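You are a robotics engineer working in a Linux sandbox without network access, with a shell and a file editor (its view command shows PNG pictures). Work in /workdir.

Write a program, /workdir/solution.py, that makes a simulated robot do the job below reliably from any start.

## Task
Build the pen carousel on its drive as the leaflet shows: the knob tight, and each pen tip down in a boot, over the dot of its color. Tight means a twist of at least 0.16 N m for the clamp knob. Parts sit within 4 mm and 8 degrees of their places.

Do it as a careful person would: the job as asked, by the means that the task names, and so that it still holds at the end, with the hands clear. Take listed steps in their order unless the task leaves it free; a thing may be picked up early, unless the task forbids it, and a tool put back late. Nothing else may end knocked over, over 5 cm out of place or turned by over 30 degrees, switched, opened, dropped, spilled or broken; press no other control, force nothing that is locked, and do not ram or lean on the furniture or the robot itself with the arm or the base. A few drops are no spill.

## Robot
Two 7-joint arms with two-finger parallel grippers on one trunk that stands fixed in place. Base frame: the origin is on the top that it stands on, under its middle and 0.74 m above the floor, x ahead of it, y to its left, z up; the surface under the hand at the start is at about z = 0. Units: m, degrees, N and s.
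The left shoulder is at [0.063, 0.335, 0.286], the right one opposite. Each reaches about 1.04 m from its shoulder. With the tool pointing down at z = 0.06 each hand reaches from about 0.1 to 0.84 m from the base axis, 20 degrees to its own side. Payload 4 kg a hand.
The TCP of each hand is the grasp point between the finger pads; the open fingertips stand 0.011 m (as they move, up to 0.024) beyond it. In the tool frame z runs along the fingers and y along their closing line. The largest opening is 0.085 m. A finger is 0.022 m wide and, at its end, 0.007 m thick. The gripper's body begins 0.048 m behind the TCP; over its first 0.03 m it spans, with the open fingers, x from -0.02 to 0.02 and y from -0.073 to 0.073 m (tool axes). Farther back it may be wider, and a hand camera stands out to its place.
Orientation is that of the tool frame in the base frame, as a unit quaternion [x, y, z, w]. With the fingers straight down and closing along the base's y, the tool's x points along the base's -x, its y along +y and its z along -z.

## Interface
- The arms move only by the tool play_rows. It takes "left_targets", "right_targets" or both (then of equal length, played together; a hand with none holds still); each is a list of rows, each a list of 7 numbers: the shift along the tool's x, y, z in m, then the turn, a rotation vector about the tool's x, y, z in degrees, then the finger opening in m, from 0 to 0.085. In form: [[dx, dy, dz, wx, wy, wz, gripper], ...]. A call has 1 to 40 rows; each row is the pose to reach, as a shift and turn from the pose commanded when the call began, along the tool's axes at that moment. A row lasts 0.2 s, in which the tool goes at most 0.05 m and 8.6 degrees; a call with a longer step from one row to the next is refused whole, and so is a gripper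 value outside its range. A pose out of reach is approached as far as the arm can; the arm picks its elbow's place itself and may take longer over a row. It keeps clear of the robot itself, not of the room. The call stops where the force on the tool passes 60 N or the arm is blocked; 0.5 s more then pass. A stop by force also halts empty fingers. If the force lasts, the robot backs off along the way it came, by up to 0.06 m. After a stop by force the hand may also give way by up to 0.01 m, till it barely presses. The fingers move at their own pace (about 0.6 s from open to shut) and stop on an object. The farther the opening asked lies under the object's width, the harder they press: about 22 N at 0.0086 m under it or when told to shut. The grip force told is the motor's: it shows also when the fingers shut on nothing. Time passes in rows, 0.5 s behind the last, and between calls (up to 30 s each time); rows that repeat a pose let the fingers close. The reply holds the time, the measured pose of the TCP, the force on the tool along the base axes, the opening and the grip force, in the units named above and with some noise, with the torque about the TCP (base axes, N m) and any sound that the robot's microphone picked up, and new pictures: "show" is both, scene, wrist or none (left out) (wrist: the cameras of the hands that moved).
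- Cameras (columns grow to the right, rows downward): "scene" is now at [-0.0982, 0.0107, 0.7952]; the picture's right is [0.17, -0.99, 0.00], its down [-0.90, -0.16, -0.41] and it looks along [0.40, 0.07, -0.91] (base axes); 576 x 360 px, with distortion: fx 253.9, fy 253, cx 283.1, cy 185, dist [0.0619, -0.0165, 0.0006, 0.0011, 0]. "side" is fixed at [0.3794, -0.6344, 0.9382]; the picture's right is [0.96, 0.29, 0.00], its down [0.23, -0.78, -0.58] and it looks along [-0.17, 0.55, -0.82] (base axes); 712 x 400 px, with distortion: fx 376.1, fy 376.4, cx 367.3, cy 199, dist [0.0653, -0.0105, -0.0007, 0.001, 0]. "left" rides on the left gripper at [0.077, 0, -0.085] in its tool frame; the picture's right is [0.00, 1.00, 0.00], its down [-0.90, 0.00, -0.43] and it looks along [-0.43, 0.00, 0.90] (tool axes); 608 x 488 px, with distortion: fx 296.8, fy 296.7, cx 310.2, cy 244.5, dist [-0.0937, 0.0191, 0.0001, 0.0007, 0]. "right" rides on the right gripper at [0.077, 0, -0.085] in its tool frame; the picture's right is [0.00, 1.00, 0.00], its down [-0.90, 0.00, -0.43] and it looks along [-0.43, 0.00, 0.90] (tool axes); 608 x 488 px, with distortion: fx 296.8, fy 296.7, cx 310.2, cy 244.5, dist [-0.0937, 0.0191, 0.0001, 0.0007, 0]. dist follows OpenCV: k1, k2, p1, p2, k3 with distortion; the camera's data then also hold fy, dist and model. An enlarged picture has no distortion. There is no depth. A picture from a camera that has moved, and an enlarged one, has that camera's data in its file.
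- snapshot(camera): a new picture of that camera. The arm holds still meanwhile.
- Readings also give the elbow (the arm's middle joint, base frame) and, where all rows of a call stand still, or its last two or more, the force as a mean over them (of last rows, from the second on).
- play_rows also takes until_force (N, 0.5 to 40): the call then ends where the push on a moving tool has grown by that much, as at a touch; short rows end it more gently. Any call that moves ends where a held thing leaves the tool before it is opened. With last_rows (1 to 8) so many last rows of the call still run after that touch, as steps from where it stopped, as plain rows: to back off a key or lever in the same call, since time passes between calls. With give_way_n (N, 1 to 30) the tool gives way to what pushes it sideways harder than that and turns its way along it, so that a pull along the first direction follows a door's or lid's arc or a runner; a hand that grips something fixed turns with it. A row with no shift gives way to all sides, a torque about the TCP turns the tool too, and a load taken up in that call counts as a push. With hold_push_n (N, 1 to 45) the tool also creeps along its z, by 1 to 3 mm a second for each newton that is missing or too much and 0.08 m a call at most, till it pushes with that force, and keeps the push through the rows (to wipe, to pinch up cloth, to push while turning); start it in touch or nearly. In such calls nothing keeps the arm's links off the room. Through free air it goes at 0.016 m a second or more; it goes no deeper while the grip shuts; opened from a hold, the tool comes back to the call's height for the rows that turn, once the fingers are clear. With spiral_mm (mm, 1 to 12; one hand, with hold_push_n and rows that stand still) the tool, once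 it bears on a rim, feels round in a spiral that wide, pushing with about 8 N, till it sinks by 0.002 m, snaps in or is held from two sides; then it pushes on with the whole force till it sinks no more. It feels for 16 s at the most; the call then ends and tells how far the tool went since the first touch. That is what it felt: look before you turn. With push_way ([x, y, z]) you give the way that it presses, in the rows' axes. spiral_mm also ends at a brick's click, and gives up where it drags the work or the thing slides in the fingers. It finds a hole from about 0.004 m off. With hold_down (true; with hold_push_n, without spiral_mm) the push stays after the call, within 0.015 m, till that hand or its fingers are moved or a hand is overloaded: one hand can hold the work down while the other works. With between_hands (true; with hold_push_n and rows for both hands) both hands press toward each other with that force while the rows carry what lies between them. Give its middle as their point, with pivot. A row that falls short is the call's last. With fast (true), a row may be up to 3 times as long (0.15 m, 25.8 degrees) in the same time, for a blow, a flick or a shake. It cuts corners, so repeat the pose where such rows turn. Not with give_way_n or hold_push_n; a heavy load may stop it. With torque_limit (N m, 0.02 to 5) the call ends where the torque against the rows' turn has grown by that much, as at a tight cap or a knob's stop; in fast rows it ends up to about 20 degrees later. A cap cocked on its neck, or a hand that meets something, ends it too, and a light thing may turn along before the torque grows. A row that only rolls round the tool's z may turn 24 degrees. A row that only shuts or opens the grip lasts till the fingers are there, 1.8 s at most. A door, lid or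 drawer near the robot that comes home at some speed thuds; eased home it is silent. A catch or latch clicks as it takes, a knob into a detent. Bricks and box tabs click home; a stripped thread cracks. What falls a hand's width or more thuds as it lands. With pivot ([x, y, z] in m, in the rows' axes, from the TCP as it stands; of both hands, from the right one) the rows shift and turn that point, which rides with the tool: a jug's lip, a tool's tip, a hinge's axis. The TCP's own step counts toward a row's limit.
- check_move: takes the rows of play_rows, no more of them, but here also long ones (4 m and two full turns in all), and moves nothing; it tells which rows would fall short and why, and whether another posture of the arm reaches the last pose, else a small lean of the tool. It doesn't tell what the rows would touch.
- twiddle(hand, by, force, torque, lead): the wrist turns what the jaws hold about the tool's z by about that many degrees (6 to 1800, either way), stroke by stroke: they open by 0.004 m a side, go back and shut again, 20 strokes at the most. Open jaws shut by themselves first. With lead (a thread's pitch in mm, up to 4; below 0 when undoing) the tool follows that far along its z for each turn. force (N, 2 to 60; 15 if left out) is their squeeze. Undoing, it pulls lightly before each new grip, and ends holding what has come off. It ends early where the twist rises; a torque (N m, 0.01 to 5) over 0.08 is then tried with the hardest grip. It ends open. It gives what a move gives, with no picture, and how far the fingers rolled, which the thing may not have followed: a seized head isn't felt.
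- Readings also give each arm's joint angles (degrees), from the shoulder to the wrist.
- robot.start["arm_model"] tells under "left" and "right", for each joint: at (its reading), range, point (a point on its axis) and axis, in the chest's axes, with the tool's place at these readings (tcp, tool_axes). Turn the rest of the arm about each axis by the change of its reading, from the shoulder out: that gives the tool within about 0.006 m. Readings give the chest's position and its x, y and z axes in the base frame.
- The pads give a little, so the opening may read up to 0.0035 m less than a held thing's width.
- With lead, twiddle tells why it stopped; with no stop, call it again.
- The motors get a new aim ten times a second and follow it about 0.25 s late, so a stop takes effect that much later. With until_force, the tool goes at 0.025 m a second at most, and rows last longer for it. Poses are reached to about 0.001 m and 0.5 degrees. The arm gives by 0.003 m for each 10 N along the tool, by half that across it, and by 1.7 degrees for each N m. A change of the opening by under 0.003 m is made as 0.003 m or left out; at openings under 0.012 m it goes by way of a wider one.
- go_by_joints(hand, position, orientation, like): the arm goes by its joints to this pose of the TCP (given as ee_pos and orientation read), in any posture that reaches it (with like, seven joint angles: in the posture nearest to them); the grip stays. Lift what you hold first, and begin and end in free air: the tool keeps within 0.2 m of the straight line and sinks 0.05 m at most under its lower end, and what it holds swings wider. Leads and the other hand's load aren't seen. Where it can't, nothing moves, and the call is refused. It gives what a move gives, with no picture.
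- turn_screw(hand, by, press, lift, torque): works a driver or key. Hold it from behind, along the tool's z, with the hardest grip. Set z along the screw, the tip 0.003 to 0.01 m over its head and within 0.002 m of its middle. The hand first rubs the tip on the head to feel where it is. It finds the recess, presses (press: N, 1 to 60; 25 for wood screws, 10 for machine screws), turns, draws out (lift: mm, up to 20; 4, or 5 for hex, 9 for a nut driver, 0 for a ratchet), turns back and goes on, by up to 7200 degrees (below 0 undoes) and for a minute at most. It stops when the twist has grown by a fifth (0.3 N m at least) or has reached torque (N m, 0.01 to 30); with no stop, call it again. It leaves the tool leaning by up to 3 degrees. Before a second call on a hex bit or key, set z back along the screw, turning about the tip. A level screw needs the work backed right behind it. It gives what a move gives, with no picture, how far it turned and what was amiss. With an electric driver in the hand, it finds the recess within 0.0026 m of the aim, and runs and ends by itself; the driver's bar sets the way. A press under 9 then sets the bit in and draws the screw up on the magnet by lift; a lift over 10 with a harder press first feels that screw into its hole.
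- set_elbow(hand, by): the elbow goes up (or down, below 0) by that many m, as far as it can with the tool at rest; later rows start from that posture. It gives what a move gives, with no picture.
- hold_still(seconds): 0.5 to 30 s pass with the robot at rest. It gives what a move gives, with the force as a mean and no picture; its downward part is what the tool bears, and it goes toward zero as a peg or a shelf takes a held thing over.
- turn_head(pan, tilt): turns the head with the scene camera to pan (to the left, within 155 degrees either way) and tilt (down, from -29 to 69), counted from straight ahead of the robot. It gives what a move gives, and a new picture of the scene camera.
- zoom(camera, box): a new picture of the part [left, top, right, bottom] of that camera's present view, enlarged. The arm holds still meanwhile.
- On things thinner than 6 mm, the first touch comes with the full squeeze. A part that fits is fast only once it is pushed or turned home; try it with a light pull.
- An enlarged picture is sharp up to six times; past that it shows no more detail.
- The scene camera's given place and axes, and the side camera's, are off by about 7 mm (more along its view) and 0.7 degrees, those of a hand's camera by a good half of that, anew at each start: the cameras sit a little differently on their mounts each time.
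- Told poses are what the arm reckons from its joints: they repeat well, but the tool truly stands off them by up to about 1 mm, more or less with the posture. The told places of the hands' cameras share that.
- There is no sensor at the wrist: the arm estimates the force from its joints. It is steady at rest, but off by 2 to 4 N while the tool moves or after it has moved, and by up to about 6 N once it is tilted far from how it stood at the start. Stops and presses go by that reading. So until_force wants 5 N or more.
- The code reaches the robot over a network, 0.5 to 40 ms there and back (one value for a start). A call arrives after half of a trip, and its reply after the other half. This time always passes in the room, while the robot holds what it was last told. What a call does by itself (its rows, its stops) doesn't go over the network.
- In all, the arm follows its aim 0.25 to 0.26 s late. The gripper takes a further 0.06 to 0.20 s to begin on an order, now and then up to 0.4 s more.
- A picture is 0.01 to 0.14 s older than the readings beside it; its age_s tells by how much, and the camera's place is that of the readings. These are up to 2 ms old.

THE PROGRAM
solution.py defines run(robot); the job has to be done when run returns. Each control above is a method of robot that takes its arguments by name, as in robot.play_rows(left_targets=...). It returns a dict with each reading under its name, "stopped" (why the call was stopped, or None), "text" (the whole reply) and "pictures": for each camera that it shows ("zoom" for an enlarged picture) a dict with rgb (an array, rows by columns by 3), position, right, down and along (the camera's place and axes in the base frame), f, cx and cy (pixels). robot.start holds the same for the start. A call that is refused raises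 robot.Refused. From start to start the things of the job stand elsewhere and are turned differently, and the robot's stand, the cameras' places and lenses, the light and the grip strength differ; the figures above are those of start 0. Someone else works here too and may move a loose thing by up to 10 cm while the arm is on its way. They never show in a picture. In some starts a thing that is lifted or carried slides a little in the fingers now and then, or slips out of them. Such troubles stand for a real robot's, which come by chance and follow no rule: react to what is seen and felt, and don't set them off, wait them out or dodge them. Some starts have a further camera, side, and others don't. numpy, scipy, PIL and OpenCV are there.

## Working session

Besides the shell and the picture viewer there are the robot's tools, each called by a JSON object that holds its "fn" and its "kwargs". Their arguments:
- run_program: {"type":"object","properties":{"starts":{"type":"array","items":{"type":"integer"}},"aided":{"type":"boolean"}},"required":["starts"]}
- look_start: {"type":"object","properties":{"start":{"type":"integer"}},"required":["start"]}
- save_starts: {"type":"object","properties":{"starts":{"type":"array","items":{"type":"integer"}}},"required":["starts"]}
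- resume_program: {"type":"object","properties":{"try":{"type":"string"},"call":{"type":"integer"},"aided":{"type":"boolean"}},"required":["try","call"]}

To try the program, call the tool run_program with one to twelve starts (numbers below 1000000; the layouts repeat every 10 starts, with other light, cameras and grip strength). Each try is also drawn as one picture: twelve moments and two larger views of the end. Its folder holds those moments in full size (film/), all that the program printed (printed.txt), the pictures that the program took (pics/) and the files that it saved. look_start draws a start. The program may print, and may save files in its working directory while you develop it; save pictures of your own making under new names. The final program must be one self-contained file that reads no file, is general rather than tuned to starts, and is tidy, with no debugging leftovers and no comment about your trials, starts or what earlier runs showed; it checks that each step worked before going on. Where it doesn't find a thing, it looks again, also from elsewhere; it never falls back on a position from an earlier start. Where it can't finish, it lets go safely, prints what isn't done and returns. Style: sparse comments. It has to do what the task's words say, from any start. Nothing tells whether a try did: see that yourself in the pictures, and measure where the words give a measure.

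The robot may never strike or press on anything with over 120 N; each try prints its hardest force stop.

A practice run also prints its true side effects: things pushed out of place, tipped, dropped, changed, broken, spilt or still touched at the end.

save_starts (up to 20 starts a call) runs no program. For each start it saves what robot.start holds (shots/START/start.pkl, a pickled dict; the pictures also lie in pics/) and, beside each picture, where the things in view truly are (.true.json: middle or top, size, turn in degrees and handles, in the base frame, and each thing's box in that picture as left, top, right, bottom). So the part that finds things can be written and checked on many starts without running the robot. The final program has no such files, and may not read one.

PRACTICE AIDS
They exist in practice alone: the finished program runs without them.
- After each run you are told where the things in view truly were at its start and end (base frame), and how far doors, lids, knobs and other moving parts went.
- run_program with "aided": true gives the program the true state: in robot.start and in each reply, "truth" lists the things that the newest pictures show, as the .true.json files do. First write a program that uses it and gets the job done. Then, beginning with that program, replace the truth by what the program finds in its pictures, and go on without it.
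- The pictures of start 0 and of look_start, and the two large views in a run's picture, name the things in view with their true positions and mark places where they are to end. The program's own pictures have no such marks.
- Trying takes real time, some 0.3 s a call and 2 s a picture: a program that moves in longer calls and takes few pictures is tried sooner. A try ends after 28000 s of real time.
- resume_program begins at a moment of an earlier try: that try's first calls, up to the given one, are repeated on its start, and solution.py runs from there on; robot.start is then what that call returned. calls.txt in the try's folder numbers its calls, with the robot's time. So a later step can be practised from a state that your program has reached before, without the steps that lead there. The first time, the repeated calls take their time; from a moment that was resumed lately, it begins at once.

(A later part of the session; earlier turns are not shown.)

```bash
cd /workdir && cat src/h_job.py
```

```text
# The pens of the leaflet's last two steps, as their dots' colours relative to the mat.
PEN_STEPS = [{"orange": (2.9, 0.93, 0.14), "purple": (0.8, 0.21, 1.66), "blue": (0.11, 0.5, 2.0), "green": (0.17, 1.16, 0.4)},
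             {"yellow": (3.3, 2.6, 0.48), "brown": (0.74, 0.3, 0.14), "red": (2.1, 0.24, 0.22), "black": (0.17, 0.2, 0.24)}]
KNOB_DOWN, KNOB_TORQUE = 0.09, 0.3


class Builder(Planner):
    def __init__(self, robot):
        super().__init__(robot)
        self.steps = [[Seat("wheel", None)], [Seat("boot", dot) for dot in range(8)]]
        self.steps += [[Seat(kind, None)] for kind in ("sleeve", "guide", "knob")]
        self.names, self.lost, self.tight = {}, [], False

    def add_pen_steps(self):
        names = [name for step in PEN_STEPS for name in step]
        colours = [colour for step in PEN_STEPS for colour in step.values()]
        dots = linear_sum_assignment([mismatch(colour, self.busy.palette.dots) for colour in colours])[1]
        pens = [Seat("pen", int(dot)) for dot in dots]
        self.names = {seat: name + " pen" for seat, name in zip(pens, names)}
        self.steps += [pens[:4], pens[4:]]

    def name(self, thing):
        return self.names.get((thing.kind, thing.dot), thing.kind)

    def loose(self):
        return [part for part in self.room.parts if not part.fitted]

    def empty(self, seats):
        filled = [(part.kind, part.dot) for part in self.room.parts if part.fitted]
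        return [seat for seat in seats if seat not in filled]

    def matching(self, seat):
        return [part for part in self.loose() if part.kind == seat.kind and (part.kind != "pen" or part.dot == seat.dot)]

    def sits(self, part, seat):
        seated = self.seated(seat)
        off = part.along(part.height) - seated.along(part.height)
        return math.hypot(*off[:2]) < 0.003 and abs(off[2]) < 0.002 and part.axes[2, 2] > 0.992

    def lose(self, part):
        self.room.parts.remove(part)
        self.lost.append((part.kind, part.dot, part.middle))

    def choose(self, seats):
        """A plan, and its seat if any: first for what has fallen onto the drive, else for the handiest part."""
        pairs = [(part, seat) for seat in (seats[:1] if seats[0].kind == "boot" else seats) for part in self.matching(seat)]
        strays = [part for part in self.loose() if apart(part.middle, self.drive) < 0.07]
        if strays:
            pairs = [(part, dict(pairs).get(part) if len(strays) == 1 else None) for part in strays]
        if not pairs:
            self.lost.append((*seats[0], self.drive[:3]))
            raise Trouble("the %s isn't in sight" % self.name(seats[0]))
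        plans = []
        for part, seat in sorted(pairs, key=lambda pair: -pair[0].p[1] * self.busy.side):
            plan = self.plan_for(part, seat, self.arms)
            plans += [(plan, seat)] if plan else []
            if plan and plan.cost < 2.5:
                break
        if plans:
            return min(plans, key=lambda pair: pair[0].cost)
        return self.plan_room(pairs[0][0], seats[0].kind if strays else None), None

    def plan_room(self, stuck, kind):
        """A plan to take away a neighbour of a part, loose or of that kind."""
        for part in sorted(self.room.parts, key=lambda part: apart(part.middle, stuck.middle)):
            if 0 < apart(part.middle, stuck.middle) < 0.07 and (not part.fitted or part.kind == kind):
                plan = self.plan_for(part, None, self.arms)
                if plan:
                    return plan
        self.lose(stuck)
        self.dead_ends += 1
        raise Trouble("the fingers have no room at the " + self.name(stuck))

    def come_near(self, plan):
        """Goes to where the grip begins; gives the view from there, after one from above if that one is flat."""
        arm, middle, views = plan.arm, plan.part.middle, []
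        back, radius = -BACK_OFF * plan.axes[:, 2], 0.07 if plan.part.large else 0.05
        self.use(arm)
        if unit(plan.p + back + plan.axes @ LENS - middle)[2] < 0.7:
            frames = tool_axes(bearing(plan.axes[:, 0]) + np.arange(-90, 91, 30), -15)
            views += [arm.look(middle, radius)] if arm.go_to(middle - 0.14 * frames[..., 2], frames) else []
        arm.reach(plan, back, plan.q[0])
        return views + [arm.look(middle, radius)]

    def approach(self, plan, seat):
        """Goes near the part and looks at it; gives the plan for the part as it lies now."""
        part = plan.part
        for attempt in range(5):
            arm, views = plan.arm, self.come_near(plan)
            if not self.track(views, part):
                self.lose(part)
                raise Trouble("the %s isn't where it was" % self.name(part))
            if part.kind == "pen" and not part.fitted:
                self.check_colour([self.sight(views[0], part)], part)
            for other in self.loose():
                if other is not part and apart(other.middle, part.middle) < 0.04:
                    self.track(views, other)
            plan = self.plan_for(part, seat, [arm]) or self.plan_for(part, seat, [arm.other])
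            if not plan:
                break
            if plan.arm is arm and np.abs(plan.q[0] - arm.q).max() < 12:
                return plan
            if plan.arm is arm and attempt > 1:
                arm.reach(plan, -BACK_OFF * plan.axes[:, 2], plan.q[0])
                return plan
        raise Trouble("there is no good grip on the " + self.name(part))

    def nudge(self, plan):
        arm, pen, before = plan.arm, plan.part, plan.part.middle
        print("nudge", pen.dot, arm.name, "cost %.1f" % plan.cost, pen.middle, plan.width, plan.stroke, plan.p, round(math.degrees(math.asin(plan.axes[2, 0]))))  # DEV
        arm.grip(0)
        arm.move(plan.p + 0.035 * UP, plan.axes)
        if arm.stopped or arm.lower(plan.p) > 0.0025:
            arm.shun(plan)
            raise Trouble("the fingers met something at the " + self.name(pen))
        rolling = np.linalg.norm(plan.stroke) > 1.9 * plan.width
        start = plan.p - 0.002 * rolling * UP
        arm.move(start)
        arm.move(start + plan.stroke, step=0.003, until_force=15)
        pen.p += 0.8 * plan.width * unit(plan.stroke)
        arm.move(arm.aim[0] + 0.035 * UP, step=0.012)
        arm.move(plan.p - BACK_OFF * plan.axes[:, 2], opening=0.03)
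        if not self.track([arm.look(pen.middle, 0.05)], pen):
            self.lose(pen)
        elif apart(pen.middle, before) < 0.002:
            arm.shun(plan)

    def way_out(self, part):
        """The level shift that draws a part out from under the rack."""
        rack, points = self.room.rack, np.vstack(part.solids())
        if not rack or part.middle[2] > RACK_TOP or outside(rack, points).min() > 0:
            return np.zeros(3)
        centre, way = at_height(rack, 0), heading(rack[2] + 90)
        way = way * np.sign((part.middle - centre) @ way)
        return way * min(RACK_HALF[1] + 0.004 - ((points - centre) @ way).min(), 0.05)

    def take(self, plan):
        arm, part = plan.arm, plan.part
        print("take", part.kind, part.dot, arm.name, "cost %.1f" % plan.cost, part.middle, plan.width, plan.opening, round(math.degrees(math.asin(plan.axes[2, 0]))))  # DEV
        arm.move(plan.p + 0.035 * UP, plan.axes, opening=plan.opening)
        if arm.stopped or arm.lower(plan.p) > 0.0025:
            arm.shun(plan)
            raise Trouble("the fingers met something at the " + self.name(part))
        arm.grip(max(plan.width - 0.008, 0))
        if arm.stopped or arm.squeeze < 2 or not arm.opening + 0.0015 < arm.width < plan.width + 0.006:
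            arm.shun(plan)
            raise Trouble("the fingers didn't get the " + self.name(part))
        self.room.parts.remove(part)
        arm.load = part.within(arm.p, arm.axes)
        arm.load.fitted = False
        if abs(arm.load.axes[1, 2]) < 0.5:
            arm.load.p[1] -= arm.load.along(FITS[part.kind].hold)[1]
        out = self.way_out(part)
        for shift, step in [(out + 0.002 * UP, 0.008)] * bool(out.any()) + [(out + CARRY * UP, 0.015)]:
            arm.move(plan.p + shift, step=step)
            arm.check_load()

    def look_at_load(self, arm):
        """Corrects how the load sits in the fingers; False if it has slid too far to tell."""
        part = arm.load.moved(arm.p, arm.axes)
        if part.kind == "boot":
            part.shape = part.shape * [1, 1, 1, 0.88, 1, 0.88]
        view = arm.look(part.middle, 0.06 if part.large else 0.035)
        sights, ray, closing = [(view, view.cover())], unit(part.middle - view.place), arm.axes[:, 1]
        across = np.cross(closing, ray)
        turns = [part.axes[:, 2]] * part.large + [ray] * (part.kind == "pen")
        found = fit_part(sights, part, [closing, across], turns)
        pitched = fit_part(sights, found, [closing, across], [closing] + turns, reaches=(0.002, 0.001, 0.0007, 0.0005))
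        print("   load", part.kind, arm.axes.T @ (found.middle - part.middle) * 1000, "%.2f" % found.support, Rotation.from_matrix(part.axes @ pitched.axes.T).as_rotvec(degrees=True) @ arm.axes, "%.2f" % pitched.support)  # DEV
        if part.kind == "pen":
            whole = fit_part(sights, pitched, np.eye(3), [closing, ray], reaches=(0.001, 0.0007, 0.0005, 0.0005))
            print("      pen", arm.axes.T @ (whole.middle - part.middle) * 1000, Rotation.from_matrix(part.axes @ whole.axes.T).as_rotvec(degrees=True) @ arm.axes, "%.2f" % whole.support)  # DEV
            found = whole if whole.support > 0.78 else found
            steady = found.support > 0.5
        else:
            slid = (found.middle - part.middle) @ across
            steady = found.support > 0.3 and abs(slid) < 0.0015 and pitched.axes[:, 2] @ part.axes[:, 2] > 0.992
            found.p -= slid * across
        if steady:
            arm.load = Part(part.kind, found.p, found.axes, part.dot).within(arm.p, arm.axes)
        return steady

    def look_at_carrier(self, arm):
        """Corrects the pose of the wheel or guide, which have some play on the spindle."""
        carrier = self.carrier()
        if carrier:
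            view, centred = arm.look(carrier.middle, 0.065), Part(carrier.kind, at_height(self.drive, carrier.p[2]), carrier.axes)
            found = fit_part([self.sight(view, carrier)], centred, view.across(carrier.middle), [UP], reaches=(0.0025, 0.001, 0.0007))
            play = wrap(bearing(found.axes[:, 0]) - self.flats, 45)
            print("   carrier", (found.p - centred.p) * 1000, "%.1f %.2f" % (play, found.support))  # DEV
            if found.support > 0.5 and apart(found.p, self.drive) < 0.0025 and abs(play) < 4:
                carrier.p, carrier.axes = at_height(found.p, carrier.p[2]), found.axes

    def deliver(self, arm, seat, width):
        """Puts the load into its seat; False if it doesn't go in as it is held."""
        plan, misses = self.placing(arm, arm.load, seat, width, arm.q), 0
        for attempt in range(5):
            if not plan or misses > 1:
                break
            if attempt == 0 or np.abs(plan.q[2] - arm.q).max() > 12:
                arm.reach(plan, (HOVER - plan.part.p[2]) * UP, plan.q[2])
            if not self.look_at_load(arm):
                break
            self.look_at_carrier(arm)
            plan = self.placing(arm, arm.load, seat, width, arm.q)
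            if not plan or np.abs(plan.q[2] - arm.q).max() > 12:
                continue
            above = plan.p + (HOVER - plan.part.p[2]) * UP
            arm.move(above, plan.axes)
            arm.check_load()
            rise = plan.part.p[2] - FITS[seat.kind].seat
            fall = rise + arm.lower(plan.p)
            if seat.kind == "boot" and FITS["boot"].fall <= fall < 0.01 and arm.squeeze > 2:
                print("   feel", "%.1f" % (fall * 1000), (arm.p - plan.p) * 1000)  # DEV
                fall = rise + arm.feel_in(plan.p)
            print("   seat", seat, "fall %.1f" % (fall * 1000), "cost %.1f" % plan.cost, (arm.p - plan.p) * 1000)  # DEV
            if arm.squeeze < 2:
                raise Trouble("the %s slipped out" % self.name(seat))
            if fall < FITS[seat.kind].fall:
                self.release(plan)
                self.confirm(arm, plan.part)
                return True
            misses += 1
            arm.move(above, step=0.015)
            arm.check_load()
        return False

    def release(self, plan):
        arm = plan.arm
        arm.grip(plan.opening)
        arm.load = None
        self.room.parts.append(plan.part)
        arm.move(arm.aim[0] + 0.035 * UP, step=0.015)
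        arm.move(plan.p - BACK_OFF * plan.axes[:, 2])

    def confirm(self, arm, part):
        """Counts a part that was just let go as fitted, if it shows in its seat."""
        part.p[2] = FITS[part.kind].seat
        view = arm.look(part.middle, 0.07 if part.large else 0.035)
        found = fit_part([self.sight(view, part)], part, view.across(part.middle), [UP] * part.large, reaches=(0.003, 0.0015, 0.0007))
        print("   confirm", part.kind, (found.middle - part.middle) * 1000, round(found.support, 2))  # DEV
        if found.support < 0.55 or np.linalg.norm(found.middle - part.middle) > 0.002:
            self.lose(part)
            raise Trouble("the %s doesn't seem to sit right" % self.name(part))
        part.p, part.axes, part.fitted = at_height(found.p, part.p[2]), found.axes, True

    def review(self, kind):
        """Looks at the carousel from all sides; False if a part of that kind doesn't sit in its seat."""
        views, good = self.circle(at_height(self.drive, 0.05)), True
        for part in [part for part in self.room.parts if part.kind == kind and part.fitted]:
            found = fit_part([self.sight(view, part) for view in views], part, np.eye(3))
            print("   review", kind, part.dot, (found.middle - self.seated(Seat(kind, part.dot)).middle) * 1000, round(found.support, 2))  # DEV
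            if found.support < 0.5 or not self.sits(found, Seat(kind, part.dot)):
                self.lose(part)
                good = False
        return good

    def set_down(self, arm, seat):
        plan = self.laying(arm, arm.load, seat, arm.width)
        if not plan:
            raise Trouble("there is no free spot for the " + self.name(arm.load))
        print("lay", plan.part.middle, "cost %.1f" % plan.cost)  # DEV
        arm.reach(plan, CARRY * UP, plan.q[2])
        arm.lower(plan.p)
        self.release(plan)
        plan.part.p[2] -= np.vstack(plan.part.solids())[:, 2].min()

    def tighten(self):
        """Screws the knob down, with the arm whose elbow has room to swing."""
        arm, knob = self.arms[1], next(part for part in self.room.parts if part.kind == "knob")
        self.use(arm)
        p = knob.along(0.011 + fingertip(0.03))
        arm.grip(0.042)
        if not arm.go_to(p + 0.04 * UP, tool_axes(bearing(p - arm.shoulder) + np.array([30, 60]))):
            raise Trouble("the knob is out of reach")
        if arm.lower(p) > 0.002:
            raise Trouble("the fingers met something at the knob")
        rises = 0
        for _ in range(8):
            arm.read(self.robot.twiddle(hand=arm.name, by=900, force=15, torque=KNOB_TORQUE, lead=1))
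            arm.aim = arm.p, arm.axes
            rises = rises + 1 if "rose to the torque" in (arm.stopped or "") else 0
            if rises == 2:
                break
        arm.move(arm.p + 0.05 * UP, opening=0.042)
        knob.p[2] = KNOB_DOWN
        found = fit_part([self.sight(view, knob) for view in self.circle(at_height(self.drive, 0.08))], knob, np.eye(3))
        print("   knob", found.p, round(found.support, 2), rises)  # DEV
        self.tight = rises == 2 and found.support > 0.45 and abs(found.p[2] - KNOB_DOWN) < 0.002
        if not self.tight:
            knob.p[2] = (KNOB_DOWN + FITS["knob"].seat) / 2
            raise Trouble("the knob isn't down and tight")

    def free_hand(self):
        """After a setback: lifts the hand clear, and puts down what it still holds."""
        arm = self.busy
        if arm.load is None or arm.squeeze < 2 or arm.width < 0.001:
            if arm.load is not None:
                self.lost.append((arm.load.kind, arm.load.dot, arm.load.moved(arm.p, arm.axes).middle))
            arm.load = None
            if arm.squeeze > 1 or arm.opening < 0.012:
                arm.grip(arm.width + 0.006)
        if arm.p[2] < 0.15:
            arm.move(at_height(arm.p, 0.16), step=0.02)
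        if arm.load is not None:
            arm.check_load()
            self.set_down(arm, None)

    def advance(self, step):
        """One try to get on with a step; True once it is done and checked."""
        while self.lost:
            self.find(*self.lost[0])
            del self.lost[0]
        for seat in self.empty(step):
            for part in self.matching(seat):
                if self.sits(part, seat):
                    part.fitted, part.dot = True, seat.dot
        if self.empty(step):
            plan, seat = self.choose(self.empty(step))
            plan = self.approach(plan, seat)
            if plan.stroke is not None:
                self.nudge(plan)
                return False
            self.take(plan)
            if not (seat and self.deliver(plan.arm, seat, plan.width)):
                self.set_down(plan.arm, seat)
            return False
        if step[0].kind == "knob":
            self.tighten()
        return len(step) == 1 or self.review(step[0].kind)

    def carry_out(self, step):
        trouble = None
        for _ in range(14 + 6 * len(step)):
            if trouble and self.dead_ends > 7:
                break
            try:
                if trouble:
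                    self.free_hand()
                trouble = None
                if self.advance(step):
                    return
            except Exception as setback:
                print("TROUBLE", setback if isinstance(setback, Trouble) else __import__("traceback").format_exc()[-600:].replace(";", ","))  # DEV
                trouble = setback
        raise trouble or Trouble("the %s doesn't go in" % step[0].kind)

    def build(self):
        for arm in self.arms:
            self.park(arm)
        self.survey()
        self.add_pen_steps()
        for step in self.steps:
            lacking = [seat for i, seat in enumerate(step) if len(self.matching(seat)) <= i * (seat.kind == "boot")]
            self.lost += [(*seat, self.drive[:3]) for seat in lacking]
        for step in self.steps[:-1] + [self.steps[-2] + self.steps[-1]]:
            self.carry_out(step)

    def withdraw(self):
        """Puts down what is still held, and takes the hand away."""
        for _ in range(3):
            with contextlib.suppress(Trouble):
                self.free_hand()
                self.park(self.busy)
                return
        arm = self.busy
        if arm.load is not None:
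            arm.lower(at_height(arm.p, 0.02))
            arm.grip(arm.width + 0.01)
            arm.move(arm.p + 0.12 * UP)

    def undone(self):
        """What is still to do, in words."""
        left = ["fit the " + self.name(seat) for step in self.steps for seat in self.empty(step)]
        left += ["tighten the knob"] * (not self.tight) + ["fit the pens"] * (not self.names)
        return ", ".join(task + " (%d times)" % count * (count > 1) for task, count in Counter(left).items())


def run(robot):
    job = Builder(robot)
    try:
        job.build()
        print("Done: the carousel is built and the knob is tight.")
    except Exception as trouble:
        print("Not done (%s). Left to do: %s." % (trouble, job.undone() or "a last check"))
    job.withdraw()
```

```bash
cd /workdir && cat src/a_geom.py src/b_room.py; cat p1.py p2.py x7.py x9.py
```

```text
import contextlib
import copy
import itertools
import math
from collections import Counter, deque, namedtuple

import cv2
import numpy as np
from scipy import ndimage
from scipy.optimize import least_squares, linear_sum_assignment
from scipy.sparse.csgraph import dijkstra
from scipy.spatial.transform import Rotation

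UP = np.array([0.0, 0.0, 1.0])


def rot(axis, degrees):
    """Rotation matrices about one axis; degrees may be an array."""
    a = np.radians(np.asarray(degrees, float))
    i = "xyz".index(axis)
    j, k = (i + 1) % 3, (i + 2) % 3
    m = np.zeros(a.shape + (3, 3))
    m[..., i, i] = 1
    m[..., j, j] = m[..., k, k] = np.cos(a)
    m[..., k, j] = np.sin(a)
    m[..., j, k] = -np.sin(a)
    return m


def tool_axes(azimuth, tilt=0.0, roll=0.0):
    """Fingers down, camera side toward azimuth; a tilt below 0 swings the fingertips that way."""
    return rot("z", azimuth) @ rot("x", roll) @ rot("y", tilt) @ np.diag([1.0, -1.0, -1.0])


def heading(degrees):
    a = np.radians(np.asarray(degrees, float))
    return np.stack([np.cos(a), np.sin(a), np.zeros_like(a)], -1)


def bearing(v):
    return np.degrees(np.arctan2(v[..., 1], v[..., 0]))


def wrap(degrees, period=360.0):
    return (degrees + period / 2) % period - period / 2


def unit(v):
    return v / np.maximum(np.linalg.norm(v, axis=-1, keepdims=True), 1e-12)


def at_height(p, z):
    return np.array([p[0], p[1], z], float)


def apart(a, b):
    return float(np.hypot(a[0] - b[0], a[1] - b[1]))


class Kinematics:
    """The arm as a ball joint, an elbow and a ball joint."""

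    def __init__(self, model, chest):
        points, axes = np.array(model["point"]), np.array(model["axis"])
        tcp, frame = np.array(model["tcp"]), np.array(model["tool_axes"]).T
        for j, angle in enumerate(model["at"]):
            back = Rotation.from_rotvec(-axes[j] * angle, degrees=True).as_matrix()
            points[j + 1:] = (points[j + 1:] - points[j]) @ back.T + points[j]
            axes[j + 1:] = axes[j + 1:] @ back.T
            tcp, frame = back @ (tcp - points[j]) + points[j], back @ frame
        self.sign = np.sign(axes.sum(1))
        self.shoulder = np.array([points[0, 0], points[0, 1], points[1, 2]]) + chest
        self.length = np.diff([points[1, 2], points[3, 2], points[5, 2], tcp[2]])
        self.frame = np.round(frame)
        self.range = np.array(model["range"])

    def forward(self, q):
        """Elbow, wrist, TCP and tool axes."""
        a = q * self.sign
        m = rot("z", a[..., 0]) @ rot("y", a[..., 1]) @ rot("z", a[..., 2])
        elbow = self.shoulder + m[..., 2] * self.length[0]
        m = m @ rot("y", a[..., 3])
        wrist = elbow + m[..., 2] * self.length[1]
        m = m @ rot("z", a[..., 4]) @ rot("y", a[..., 5]) @ rot("z", a[..., 6])
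        return elbow, wrist, wrist + m[..., 2] * self.length[2], m @ self.frame

    def inverse(self, p, axes, swivel):
        """Joint angles with the elbow that far from its highest place, and their room to the limits."""
        upper, fore, hand = self.length
        reach = p - hand * axes[..., 2] - self.shoulder
        far = np.linalg.norm(reach, axis=-1, keepdims=True)
        way = reach / far
        along = (upper ** 2 - fore ** 2 + far ** 2) / (2 * far)
        out = np.sqrt(np.maximum(upper ** 2 - along ** 2, 1e-8))
        top = unit(UP - way * way[..., 2:])
        s = np.radians(np.asarray(swivel, float))[..., None]
        elbow = along * way + out * (np.cos(s) * top + np.sin(s) * np.cross(way, top))
        z, lower = unit(elbow), unit(reach - elbow)
        y = unit(np.cross(z, lower))
        m = np.stack([np.cross(y, z), y, z], -1)
        bend = np.degrees(np.arccos(np.clip((z * lower).sum(-1), -1, 1))) * (along < upper)[..., 0]
        rest = np.swapaxes(m @ rot("y", bend), -1, -2) @ axes @ self.frame.T
        a1, a2, a3 = self.ball(m, 2)
        a5, a6, a7 = self.ball(rest, 0)
        q = np.stack([a1, a2, a3, bend, a5, a6, a7], -1) * self.sign
        return q, np.minimum(q - self.range[:, 0], self.range[:, 1] - q)

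    @staticmethod
    def ball(m, least):
        """The z-y-z angles of m, on the branch with the angle of that index within 90 degrees."""
        a = np.degrees([np.arctan2(m[..., 1, 2], m[..., 0, 2]), np.arccos(np.clip(m[..., 2, 2], -1, 1)),
                        np.arctan2(m[..., 2, 1], -m[..., 2, 0])])
        return np.where(np.abs(a[least]) > 90, [wrap(a[0] + 180), -a[1], wrap(a[2] + 180)], a)


LENS = np.array([0.077, 0.0, -0.085])
LENS_AXES = np.array([[0, 1, 0], [-0.903, 0, -0.43], [-0.43, 0, 0.903]])
CELL = 0.004
GRID = np.stack(np.meshgrid(np.arange(-0.2, 0.9, CELL), np.arange(-0.8, 0.8, CELL), [0.0], indexing="ij"), -1)[:, :, 0]


def fingertip(opening):
    """How far the fingertips stand beyond the TCP."""
    return math.sqrt(0.057 ** 2 - (opening / 2 - 0.0055) ** 2) - 0.0323


def hand_balls(opening):
    """Balls (x, y, z, radius) in the tool frame that make up the gripper and its camera."""
    tip, y = fingertip(opening), opening / 2
    side = [(x, y + 0.0035, tip - z, 0.0035) for x in (-0.008, 0, 0.008) for z in (0.003, 0.009, 0.016, 0.024, 0.033)]
    side += [(x, y + 0.0085, tip - z, 0.005) for x in (-0.0065, 0, 0.0065) for z in (0.0115, 0.02, 0.03)]
    side += [(x, y + out, -z, 0.006) for x in (-0.009, 0.009) for out, z in ((0.008, 0.017), (0.019, 0.023), (0.029, 0.024))]
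    side += [(0, y + out, -0.034, 0.016) for out in (0.012, 0.022)]
    side += [(0, out, -z, 0.023) for out, z in ((0.018, 0.07), (0.018, 0.085), (0.05, 0.062), (0.05, 0.08))]
    body = [(0, 0, -z, 0.05) for z in (0.125, 0.165, 0.21, 0.26)]
    body += [(-0.036, 0, -0.103, 0.026), (0.055, 0, -0.11, 0.026), (0.083, 0, -0.1, 0.028)]
    return np.vstack([side, np.array(side) * [1, -1, 1, 1], body])


def posed(balls, p, axes):
    centres = p[..., None, :] + balls[:, :3] @ np.swapaxes(axes, -1, -2)
    return np.concatenate([centres, np.broadcast_to(balls[:, 3:], centres.shape[:-1] + (1,))], -1)


def block(centre, top, radius=0.0, half=(0.0, 0.0), yaw=0.0):
    """An upright prism on a rectangle that is grown by radius."""
    return centre[0], centre[1], yaw, half[0], half[1], radius, top


def outside(prism, points):
    """Horizontal distance of points from a block, below 0 within its rounding."""
    x, y, yaw, length, width, radius, _ = prism
    c, s = math.cos(math.radians(yaw)), math.sin(math.radians(yaw))
    dx, dy = points[..., 0] - x, points[..., 1] - y
    return np.hypot(np.maximum(np.abs(c * dx + s * dy) - length, 0),
                    np.maximum(np.abs(c * dy - s * dx) - width, 0)) - radius


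def rim(prism, z):
    x, y, yaw, length, width, radius, _ = prism
    corners = np.array([[i * length, j * width, 0] for i in (-1, 1) for j in (-1, 1)])
    return [x, y, z] + (corners[:, None] + radius * heading(np.arange(0, 360, 30))).reshape(-1, 3) @ rot("z", yaw).T


class Room:
    """What stands where: the robot's own posts, the fixtures, the parts, and all ground not seen to be free."""

    def __init__(self):
        self.posts, self.fixtures, self.parts = [], [], []
        self.rack, self.wall = None, 0.5
        self.to_unknown = np.zeros(GRID.shape[:2])
        self.unknown_top = 0.2

    def blocks(self, skip=None):
        return self.fixtures + [b for part in self.parts if part is not skip for b in part.blocks()]

    def free_radius(self, points):
        cells = (points[..., :2] - GRID[0, 0, :2]) / CELL
        return ndimage.map_coordinates(self.to_unknown, cells.reshape(-1, 2).T, order=1).reshape(cells.shape[:-1])

    def gaps(self, balls, skip=None):
        """Distance of each ball from the nearest thing, up to 0.05."""
        flat = balls.reshape(-1, 4)
        z, radius = flat[:, 2], flat[:, 3]
        gap = np.hypot(self.free_radius(flat), np.maximum(z - self.unknown_top, 0))
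        gap = np.minimum(gap, np.minimum(self.wall - flat[:, 1], radius + 0.05))
        for prisms in (self.posts, self.blocks(skip)):
            low = np.flatnonzero(z - radius < max([b[6] for b in prisms], default=0) + 0.05)
            near, least = flat[low], gap[low]
            for prism in prisms:
                across, over = outside(prism, near), near[:, 2] - prism[6]
                least = np.minimum(least, np.hypot(np.maximum(across, 0), np.maximum(over, 0)))
            gap[low] = least
        return (gap - radius).reshape(balls.shape[:-1])
from x9 import *
def built(k,play=0,offs={},dots=(1,0,7,6,3)):
    job=setup(k,Builder); job.room.parts=[]
    for seat in SEATS[:12]+[Seat('pen',d) for d in dots]:
        p=job.seated(seat,play*(seat.kind=='guide')); p.fitted=True
        if seat.kind=='knob': p.p[2]=.09
        if seat.kind=='pen': p.p=p.p+np.array([*offs.get(seat.dot,(0,0)),0])/1000
        job.room.parts.append(p)
    return job
def options(job,dot):
    pen=Part('pen',0.0082*UP-0.0275*heading(0),lying(0),dot); out=[]
    for tip,axes,width,draw in holds(pen):
        if abs(axes[2,1])>.01: continue
        load=pen.within(tip-fingertip(width)*axes[:,2],axes); best=[]
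        for arm in job.arms:
            pl=job.placing(arm,load,Seat('pen',dot),width,arm.q); best.append(pl.cost if pl else 99)
        if min(best)<99: out.append('%d/%.0f:%.1f,%.1f'%(tilt(axes),np.linalg.norm((tip-pen.p)[:2])*1000,*best))
    return ' '.join(out)
if __name__=='__main__':
    for play,offs in ((0,{}),(-2,{}),(-2,{3:(.5,.15),1:(-.5,.5)})):
        print(play,options(built(9,play,offs),2))
from p1 import *
import x7
L,V,job=x7.world('027_start99',99,Builder)
print(job.drive,job.flats,job.room.wall,[(p.kind,p.dot,p.middle.round(2)) for p in job.room.parts if p.kind=='pen'])
pens=[p for p in job.room.parts if p.kind=='pen' and p.dot in (4,5)]
job.room.parts=[]
for seat in SEATS[:12]+[Seat('pen',d) for d in (7,1,0,6,3)]:
    p=job.seated(seat,-2*(seat.kind=='guide')); p.fitted=True
    if seat.kind=='knob': p.p[2]=.09
    job.room.parts.append(p)
job.room.parts+=pens
for d in (2,4,5): print(d,options(job,d))
cv2.imwrite('v/a.png',x7.picture(job,V))
from lg import *
from sim import Fake
from x3 import mosaic
def world(run,k,cls=None):
    L=load(run); job=(cls or Lookout)(Fake(k%10)); V=[]
    for arm in job.arms: job.park(arm)
    for arm in job.arms[::-1]:
        W=[view(l) for l in L[:18] if l['hand']==arm.name]
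        rough=job.drive if job.drive is not None else max(map(spot_drive,W[:6]),key=lambda t:t[0])[1]
        assert job.adjust(arm,W[:6],W[6:],rough); V+=W[:6]
    job.map_room(V)
    return L,V,job
def picture(job,V):
    im=bgr(mosaic(V,x0=-.1),.8); px=lambda s:(np.c_[.44-s[:,1],.6-s[:,0]]/.0012).astype(np.int32)
    for p in job.room.parts:
        for s in p.solids(): cv2.polylines(im,[cv2.convexHull(px(s))],True,(0,255,255))
        cv2.putText(im,'%s %.2f'%(p.kind[:2] if p.dot is None else 'pu or br ye bk re gr bl'.split()[p.dot],p.score),(int((.44-p.p[1])/.0012)+12,int((.6-p.p[0])/.0012)),0,.4,(255,255,255))
    for b in job.room.fixtures+job.room.posts: cv2.polylines(im,[cv2.convexHull(px(rim(b,0)))],True,(255,0,255))
    for u in px(GRID[job.room.to_unknown==0][::3]): cv2.circle(im,tuple(u.tolist()),1,(0,0,255),-1)
    return im
if __name__=='__main__':
    ims=[]
    for k in map(int,sys.argv[1:]):
        t=time.time(); L,V,job=world(f'012_start{k}',k); P=job.room.parts
        print(k,round(time.time()-t),round(job.room.wall,2),round(job.flats),{n:sum(p.kind==n for p in P) for n in SHAPES},' '.join('%d:%.2f/%.2f'%(p.dot,p.unlike[p.dot],np.delete(p.unlike,p.dot).min()) for p in sorted((p for p in P if p.kind=='pen'),key=lambda p:p.dot)))
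        if k==30: print(job.arms[0].palette.dots)
        ims.append(picture(job,V))
        r=job.room; pickle.dump(dict(fixtures=r.fixtures,wall=r.wall,to_unknown=r.to_unknown,drive=job.drive,flats=job.flats,dots=job.arms[0].palette.dots,parts=[(p.kind,p.p,p.axes,p.dot) for p in P]),open(f'v/room{k%10}.pkl','wb'))
    mont(ims[:4],'v/a.png',2)
# offline planner check over saved rooms
from lg import *
from sim import Fake
def setup(k,cls):
    job=cls(Fake(k)); 
    for arm in job.arms: job.park(arm)
    d=pickle.load(open(f'v/room{k}.pkl','rb')); r=job.room
    r.fixtures,r.wall,r.to_unknown,r.unknown_top=d['fixtures'],d['wall'],d['to_unknown'],.3; job.drive,job.flats=d['drive'],d['flats']
    r.parts=[]; r.rack=next(b for b in r.fixtures if b[6]==RACK_TOP)
    if r.fixtures[1][6]>.1: r.fixtures[1:2]=[block(job.drive, 0.09, 0, (0.006, 0.006), job.flats), block(job.drive, 0.102, 0.003)]
    for kind,p,axes,dot in d['parts']:
        x=Part(kind,p,axes); x.dot=dot; r.parts.append(x)
    return job
def tilt(a): return np.degrees(np.arctan2(a[2,0],-a[2,2]))
SEATS=[Seat('wheel',None)]+[Seat('boot',k) for k in range(8)]+[Seat(n,None) for n in('sleeve','guide','knob')]+[Seat('pen',k) for k in(1,0,7,6,3,2,5,4)]
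if __name__=='__main__':
  for k in map(int,sys.argv[1:]):
    job=setup(k,Planner); print('layout',k)
    for seat in SEATS:
        t=time.time()
        part=next(p for p in job.room.parts if p.kind==seat.kind and not p.fitted and (p.kind!='pen' or p.dot==seat.dot))
        plan=job.plan_grip(part,seat,job.arms); s='NONE'
        if plan:
            load=part.moved(-plan.axes.T@plan.p,plan.axes.T); on=job.placing(plan.arm,load,seat,plan.width,plan.q[2],part)
            s='%s c%.1f t%.0f w%.0f o%.0f'%(plan.arm.name[0],plan.cost,tilt(plan.axes),plan.width*1e3,plan.opening*1e3)
            if on: s+=' -> c%.1f az%.0f t%.0f'%(on.cost,wrap(bearing(on.axes[:,0])-45*(seat.dot or 0)),tilt(on.axes))
            else:
                job.room.parts.remove(part); plan.arm.p,plan.arm.q,keep=plan.p+CARRY*UP,plan.q[2],(plan.arm.p,plan.arm.q)
                lay=job.laying(plan.arm,load,seat,plan.width); plan.arm.p,plan.arm.q=keep; job.room.parts.append(part)
                s+=' RELAY '+('c%.1f %s'%(lay.cost,lay.part.middle.round(2)) if lay else 'NONE')
        if seat.kind!='boot' or not plan or plan.cost>2 or seat.dot==0: print('  ',seat.kind,seat.dot,part.middle[:2].round(2),s,'%.1fs'%(time.time()-t))
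        job.room.parts.remove(part); x=job.seated(seat); x.fitted=True; x.dot=seat.dot; job.room.parts.append(x)
```

```bash
cd /workdir && cat src/f_survey.py; cat t3.py devlog.py
```

```text
RACK_TOP, RACK_HALF, WOOD = 0.034, (0.0897, 0.0422), np.array([0.66, -0.75, 0, 0])


def find_rack(views):
    """The wooden rack as a block, or None."""
    points = GRID + RACK_TOP * UP
    shown = sum(view.at(np.ones_like(view.wood), points) for view in views)
    wood = (sum(view.at(view.wood, points) for view in views) / np.maximum(shown, 1)).astype(np.float32)
    offsets, best = patch(0, 0.12, CELL), (0.5, None)
    for yaw in range(0, 180, 5):
        beyond = outside(block((0, 0), 0, 0, RACK_HALF, yaw), offsets)
        inner, outer = beyond <= 0, (beyond > 0.004) & (beyond < 0.02)
        score = cv2.filter2D(wood, -1, (inner / inner.sum() - 2 * outer / outer.sum()).astype(np.float32))
        if score.max() > best[0]:
            best = score.max(), (points[np.unravel_index(score.argmax(), score.shape)], rot("z", yaw))
    if best[1] is None:
        return None
    centre, frame = best[1]
    corners = np.array([[1, 1, 0], [-1, 1, 0], [-1, -1, 0], [1, -1, 0], [1, 1, 0]]) * [*RACK_HALF, 0] @ frame.T + centre
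    border = np.vstack([np.linspace(a, b, 42)[1:-1] for a, b in zip(corners, corners[1:])])
    ways = np.repeat(unit(np.diff(corners, axis=0)), 40, 0)
    view = min(views, key=lambda v: np.abs(v.pixel(border) - np.array(v.rgb.shape[1::-1]) / 2).max() + 1000 * apart(v.place, centre))
    p, axes, _ = fit_edges([(view, view.cover())], lambda _, p, axes: (p + border @ axes.T, ways @ axes.T), np.eye(3)[:2], [UP],
                           centre, (0.006, 0.004, 0.002))
    return block(p + axes @ centre, RACK_TOP, 0, RACK_HALF, bearing((axes @ frame)[:, 0]))


def tabs(centre, way, reach):
    """The low tabs, with their screws, that hold a fixture down."""
    places = [at_height(centre, 0) + side * reach * heading(way) for side in (-1, 1)]
    return [b for p in places for b in (block(p, 0.003, 0, (0.011, 0.011), way), block(p, 0.006, 0.0045))]


def hull(prism):
    return np.vstack([rim(prism, z) for z in np.linspace(0, min(prism[6], 0.3), 4)])


class Lookout:
    """Keeps the room's account up to date from the hands' cameras."""

    def __init__(self, robot):
        self.robot, self.room = robot, Room()
        self.arms = left, right = [Arm(robot, name, self.room) for name in ("left", "right")]
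        left.other, right.other = right, left
        mast_and_back = block((-0.3, 0), 0.9, 0.05, (0.3, 0))
        self.room.posts = [block(arm.shoulder, 0.33, 0.048) for arm in self.arms] + [mast_and_back]
        self.drive = self.flats = None
        self.busy, self.dead_ends = left, 0

    def park(self, arm):
        place = np.array([0.36, 0.33 if arm.side > 0 else -0.45, 0.4])
        if np.linalg.norm(arm.p - place) > 0.01:
            if not arm.go_to(place, tool_axes([0])):
                raise Trouble("the %s arm can't get out of the way" % arm.name)
            arm.at_rest = arm.bulk()

    def use(self, arm):
        self.busy = arm.other
        self.park(arm.other)
        self.busy = arm

    def sweep(self, arm, shift):
        """Pictures of the arm's half of the table."""
        self.use(arm)
        views = []
        for turn, y in enumerate((0.32, 0.08) if arm.side > 0 else (-0.42, -0.15)):
            for x, tilt in ((0.43, 0), (0.29, 0), (0.17, 10))[::1 - 2 * turn]:
                if arm.go_to([x + shift, y - shift * arm.side, 0.34], tool_axes([0], tilt)):
                    views.append(arm.zoom([124, 0, 484, 290]))
        return views

    def survey(self):
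        views = []
        for arm in self.arms[::-1]:
            for shift in (0, 0.04, -0.04):
                own = self.sweep(arm, shift)
                if self.learn_drive(arm, own):
                    break
            else:
                raise Trouble("the drive's dots don't show")
            views += own
        self.map_room(views)

    def learn_drive(self, arm, views):
        """Looks at the drive from three sides; False if it doesn't show well."""
        score, rough = max((spot_drive(view) for view in views), key=lambda spot: spot[0], default=(0, None))
        rough = rough if self.drive is None else self.drive
        if score < 0.35 and self.drive is None:
            return False
        self.room.to_unknown = np.maximum(self.room.to_unknown, 0.21 - np.linalg.norm(GRID[..., :2] - rough[:2], axis=-1))
        self.room.fixtures = [block(rough, 0.105, 0.02)]
        close = []
        for spin, z in ((-100, 0.16), (0, 0.19), (100, 0.17)):
            frames = tool_axes(bearing(rough[:3] - arm.shoulder) + spin * arm.side + np.array([-10, 10]))
            if arm.go_to(at_height(rough, z) - 0.03 * frames[..., 0], frames):
                close.append(arm.look(rough[:3], 0.1))
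        return self.adjust(arm, views, close, rough)

    def adjust(self, arm, views, close, rough):
        """Sets the arm's camera mount and colours, and its offset from the arm that saw the drive first."""
        drive, mount, dots, error = calibrate(views + close, rough)
        print("cal", arm.name, drive, mount, len(dots), round(error, 2))  # DEV
        if len(dots) < 18 or error > 0.6 or len({dot[0] for dot in dots}) < 8:
            return False
        self.drive = drive if self.drive is None else self.drive
        arm.mount, arm.offset, arm.palette = mount, drive[:3] - self.drive[:3], Palette(views, dots)
        arm.p = arm.p - arm.offset
        for view in views:
            view.place = view.place - arm.offset
            arm.palette.read(view)
        return True

    def map_room(self, views):
        """Enters the fixtures, the free ground and the parts."""
        room, drive = self.room, self.drive
        round_plate = at_height(drive, 0) + 0.09 * heading(drive[3] + 45 * np.arange(8) + np.array([[-4], [0], [4]]))
        bare = np.max([view.at(view.mat, round_plate) for view in views], 0).sum(0)
        self.flats = drive[3] + 45 * np.argmax(bare[:4] + bare[4:])
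        room.fixtures = [block(drive, DRIVE_TOP, 0.005, (0.0735, 0.0735), self.flats),
                         block(drive, 0.09, 0, (0.006, 0.006), self.flats), block(drive, 0.102, 0.003)]
        room.fixtures += tabs(drive, self.flats + 90, 0.0895)
        room.rack = find_rack(views)
        if room.rack:
            room.fixtures += [room.rack] + tabs(room.rack, room.rack[2], 0.1005)
        found = pick_out([part for view in views for part in self.candidates(view)])
        free = sum(view.at(view.mat, GRID) > 0.6 for view in views) > 0
        for prism in room.fixtures + [b for part in found if part.score > 0.72 for b in part.blocks()]:
            free |= outside(prism, GRID) < 0.02
        free = ndimage.binary_opening(free, iterations=2)
        room.wall = max(0.5, float(np.median(np.where(free, GRID[..., 1], 0).max(1)[100:150])) - 0.02)
        free |= GRID[..., 0] < 0.12
        labels, _ = ndimage.label(~free)
        free |= np.bincount(labels.ravel())[labels] * CELL ** 2 < 0.003
        room.to_unknown, room.unknown_top = ndimage.distance_transform_edt(free) * CELL, 0.3
        self.take_stock(found)

    def sight(self, view, skip=None):
        """A view with its cover by all known things but one."""
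        solids = [hull(prism) for prism in self.room.posts]
        solids += [rim(b, z) for b in self.room.fixtures for z in np.arange(b[6], min(b[6], 0.025) - 1e-6, -0.004)]
        return view, view.cover(solids + [s for part in self.room.parts if part is not skip for s in part.solids()])

    def detect(self, sight, kinds=SHAPES):
        return detect(*sight, self.room.posts + [b for b in self.room.fixtures if b[6] > 0.02], kinds)

    def candidates(self, view):
        sight = self.sight(view)
        parts = [refine([sight], part) for part in self.detect(sight)]
        for part in parts:
            part.score = (part.score + part.support) / 2 + 0.01 * math.log(view.focal / view.depth(part.p) / 1000)
            if part.kind == "pen":
                part.unlike = unlike_dots([sight], part)
        return parts

    def take_stock(self, found):
        """Keeps the likeliest of these parts, as many as the kit has, and gives each pen its dot."""
        found = sorted((part for part in found if part.score > 0.55 and self.room.free_radius(part.middle) > 0.008),
                       key=lambda part: -part.score)
        for kind in TINTS:
            self.room.parts += [part for part in found if part.kind == kind][:8 if kind == "boot" else 1]
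        pens = [part for part in found if part.kind == "pen"]
        cost = np.reshape([np.minimum(pen.unlike, 1.5) - 3 * pen.score for pen in pens], (-1, 8))
        for i, dot in zip(*linear_sum_assignment(cost)):
            if pens[i].unlike[dot] < 1.2:
                pens[i].dot = int(dot)
                self.room.parts.append(pens[i])

    def track(self, views, part):
        """Corrects a loose part's place from close views; False if it doesn't lie there like that."""
        def merit(fit):
            pitch = max(abs(fit.axes[2, 2]) - max(abs(part.axes[2, 2]), 0.15) - 0.03, 0)
            return fit.support - 0.1 * (fit.axes[:, 2] @ part.axes[:, 2] < 0) - pitch - 5 * max(apart(fit.middle, part.middle) - 0.008, 0)

        sights = [self.sight(view, part) for view in views]
        found = refine(sights, part)
        first = merit(found)  # DEV
        if merit(found) < 0.85:
            guesses = [part.moved(0.005 * way, np.eye(3)) for way in ROUND[::8]] + self.detect(sights[0], [part.kind])
            found = max([found] + [refine(sights, guess) for guess in guesses if apart(guess.middle, part.middle) < 0.02], key=merit)
        print("   track", part.kind, (found.middle - part.middle) * 1000, "%.2f" % first, round(merit(found), 2), "flipped" * bool(found.axes[:, 2] @ part.axes[:, 2] < 0), "open %.2f" % openness(sights, found) * (part.kind == "boot"))  # DEV
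        if merit(found) < 0.62 or (part.kind == "boot" and abs(found.axes[2, 2]) > 0.9 and openness(sights, found) < 0):
            return False
        part.p, part.axes = found.p, found.axes
        return True

    def check_colour(self, sights, pen):
        """Trades the pen's dot with another loose pen's if it clearly has that one's colour."""
        unlike = unlike_dots(sights, pen)
        others = [part for part in self.room.parts if part.kind == "pen" and not part.fitted]
        like = min(others, key=lambda other: unlike[other.dot])
        print("   colour", pen.dot, unlike.round(2))  # DEV
        if unlike[like.dot] < unlike[pen.dot] - 0.25:
            pen.dot, like.dot = like.dot, pen.dot
            raise Trouble("the pen has another colour than it seemed")

    def likeness(self, view, part):
        """How far each pixel has the part's colour, where no known thing of that colour explains it."""
        room, dots = self.room, tint_of(chroma(60 * view.dots), view.dots.mean(1))
        own, *tints = [dots[p.dot] if p.kind == "pen" else TINTS[p.kind] for p in [part] + room.parts]
        things = [(tint, other.solids()) for tint, other in zip(tints, room.parts)]
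        things += [(tint, [place + DOT_RADIUS * ROUND]) for tint, place in zip(dots, dot_places(self.drive))]
        things += [(TINTS["guide"], [hull(prism) for prism in room.fixtures if prism is not room.rack])]
        things += [(tint, [hull(room.rack)]) for tint in (TINTS["knob"], WOOD) if room.rack]
        known = view.cover([hull(prism) for prism in room.posts] + [s for tint, solids in things if tint @ own > 0.6 for s in solids])
        known = ndimage.maximum_filter(known, int(view.focal / 100) | 3) > -1
        return np.where(known, UNSURE, ndimage.binary_fill_holes((view.tint @ own > 0.75) & ~known)).astype(np.float32)

    def spots(self, views, part):
        """Where the views show unexplained patches of the part's colour and size."""
        spots = []
        for view in views:
            patches = cv2.morphologyEx((self.likeness(view, part) > 0.5).astype(np.uint8), cv2.MORPH_OPEN, np.ones((4, 4)))
            _, _, sizes, middles = cv2.connectedComponentsWithStats(patches)
            for area, spot in zip(sizes[1:, cv2.CC_STAT_AREA], view.ground(middles[1:], 0.01)):
                share = area * (view.depth(spot) / view.focal / part.radius) ** 2 / math.pi
                spots += [spot] if 0.25 < share < 5 and self.room.free_radius(spot) > 0.004 else []
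        return spots

    def overview(self, place):
        for arm in (self.busy, self.busy.other):
            self.use(arm)
            frames = tool_axes(bearing(place - arm.shoulder) + np.arange(-135, 136, 45))
            if arm.go_to(at_height(place, 0.28), frames):
                return [arm.zoom([124, 0, 484, 290])]
        return []

    def circle(self, spot):
        """Close views of a spot from three sides, or from two if no more can be reached."""
        frames = tool_axes(np.arange(0, 360, 20)[:, None], np.array([15, 0, -20, -45])).reshape(-1, 3, 3)
        places = spot - 0.16 * frames[..., 2]
        rays = unit(places + frames @ LENS - spot)
        lines = spot + rays[:, None] * np.linspace(0.02, 0.2, 10)[:, None]
        barred = (self.room.gaps(np.dstack([lines, 0 * lines[..., 0]])) <= 0).mean(1)
        novelty, views = np.minimum(0.4 + np.linalg.norm(rays[:, :2], axis=1), 0.9), []
        for arm in (self.busy, self.busy.other):
            self.use(arm)
            while len(views) < 3:
                new = novelty > 0.35
                if not arm.go_to(places[new], frames[new], 3 * (novelty - barred)[new]):
                    break
                views.append(arm.look(spot, 0.075))
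                novelty = np.minimum(novelty, np.linalg.norm(rays - unit(views[-1].place - spot), axis=1))
            if len(views) > 1:
                return views
        return []

    def hunt(self, part, spot):
        """Enters the part if it lies near the spot, in whatever way."""
        sights = [self.sight(view) for view in self.circle(spot)]
        print("hunt", part.kind, part.dot, spot, len(sights))  # DEV
        guesses = [guess for sight in sights[:2] for guess in self.detect(sight, [part.kind])]
        found = sights and locate(sights, [self.likeness(view, part) for view, _ in sights], part, spot, guesses)
        if found:
            found.dot = part.dot
            self.room.parts.append(found)
        return bool(found)

    def find(self, kind, dot, place):
        """Looks for a missing part round a place, on the drive and all over the mat; False if it shows nowhere."""
        part, tried = Part(kind, place, np.eye(3), dot), []
        shift = (0.0, 0.04, -0.04)[self.dead_ends % 3]
        for arm in (None, self.busy, self.busy.other):
            spots = self.spots(self.sweep(arm, shift) if arm else self.overview(place), part)
            spots = sorted(spots, key=lambda spot: apart(spot, place))
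            on_drive = [at_height(self.drive, 0.04)] * (apart(place, self.drive) < 0.15)
            for spot in spots[:3] + on_drive + spots[3:8] * bool(arm):
                if all(apart(spot, other) > 0.025 for other in tried):
                    tried.append(spot)
                    if self.hunt(part, spot):
                        return True
        self.dead_ends += 1
        return False
final_run = run
def run(robot):
    robot = Spy(robot)
    try: final_run(robot)
    finally: dump()


# ---- development only
import pickle, time as _time
np.set_printoptions(precision=4, suppress=True, linewidth=200)
LOG = []
class Spy:
    def __init__(s, robot):
        s.r = robot; s.Refused = robot.Refused; s.start = dict(robot.start); s.n = 0; s.t = s.start.get('clock', 0); s.last = s.start
        if 'arm_model' not in s.start or 'left' not in s.start.get('pictures', {}) or 'right' not in s.start.get('pictures', {}):
            z = pickle.load(open('/workdir/shots/0/start.pkl', 'rb'))
            s.start['arm_model'] = z['arm_model']; s.start['pictures'] = z['pictures']
        SPY.append(s); s.f = open('trace.txt', 'w'); s.truth = s.start.get('truth')
    def say(s, *a):
        _print(*a, file=s.f); s.f.flush()
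    def __getattr__(s, name):
        def call(**kw):
            try: o = getattr(s.r, name)(**kw)
            except s.Refused as e:
                s.say('   REFUSED', name, {k: np.round(v, 3) for k, v in kw.items() if k in ('position', 'like')}, e); raise
            s.n += 1
            h = kw.get('hand') or kw.get('camera') or ('left' if 'left_targets' in kw else 'right')
            if o.get('truth'): s.truth = o['truth']
            if name in ('zoom', 'snapshot'):
                pic = dict(o['pictures'].get('zoom') or o['pictures'][h])
                pic['rgb'] = cv2.imencode('.png', pic['rgb'])[1]
                LOG.append(dict(n=s.n, hand=h, pic=pic, truth=o.get('truth'), read={k[len(h) + 1:]: v for k, v in s.last.items() if k.startswith(h)}))
                s.say(s.n, name, h[0], kw.get('box'), '#', len(LOG) - 1)
            else:
                s.last = o; dt = o['clock'] - s.t; s.t = o['clock']
                opt = {k: v for k, v in kw.items() if k not in ('hand', 'left_targets', 'right_targets', 'position', 'orientation', 'like')}
                rows = kw.get(h + '_targets')
                s.say(s.n, name[:4], h[0], '%.0f+%.1f' % (s.t, dt), np.array(o[h + '_ee_pos']), 'q', np.round(o[h + '_joint angles']).astype(int), 'F', o[h + '_ft_force'], 'w', o[h + '_width'], o[h + '_finger_force'],
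                      (len(rows), np.round(np.array(rows[-1])[[0, 1, 2, 6]] * 1000, 1).tolist()) if rows else '', opt or '', o['stopped'] or '',
                      *[l for l in o['text'].split('\n') if l and not l.startswith(('clock', 'left_', 'right_', 'chest', 'head', 'stopped')) and 'joints allow' not in l])
            return o
        return call
_print = print
def print(*a):
    if not SPY or str(a[0]).startswith(('TROUBLE', 'Not', 'END', 'Done')): _print(*(([SPY[0].n] if SPY else []) + [str(x).split(';')[0].replace('the held thing left the tool','slip') for x in a if str(x) != 'TROUBLE']))
    if SPY: SPY[0].say('##', *a)
SPY = []
def dump(): pickle.dump(LOG, open('log.pkl', 'wb'))
```

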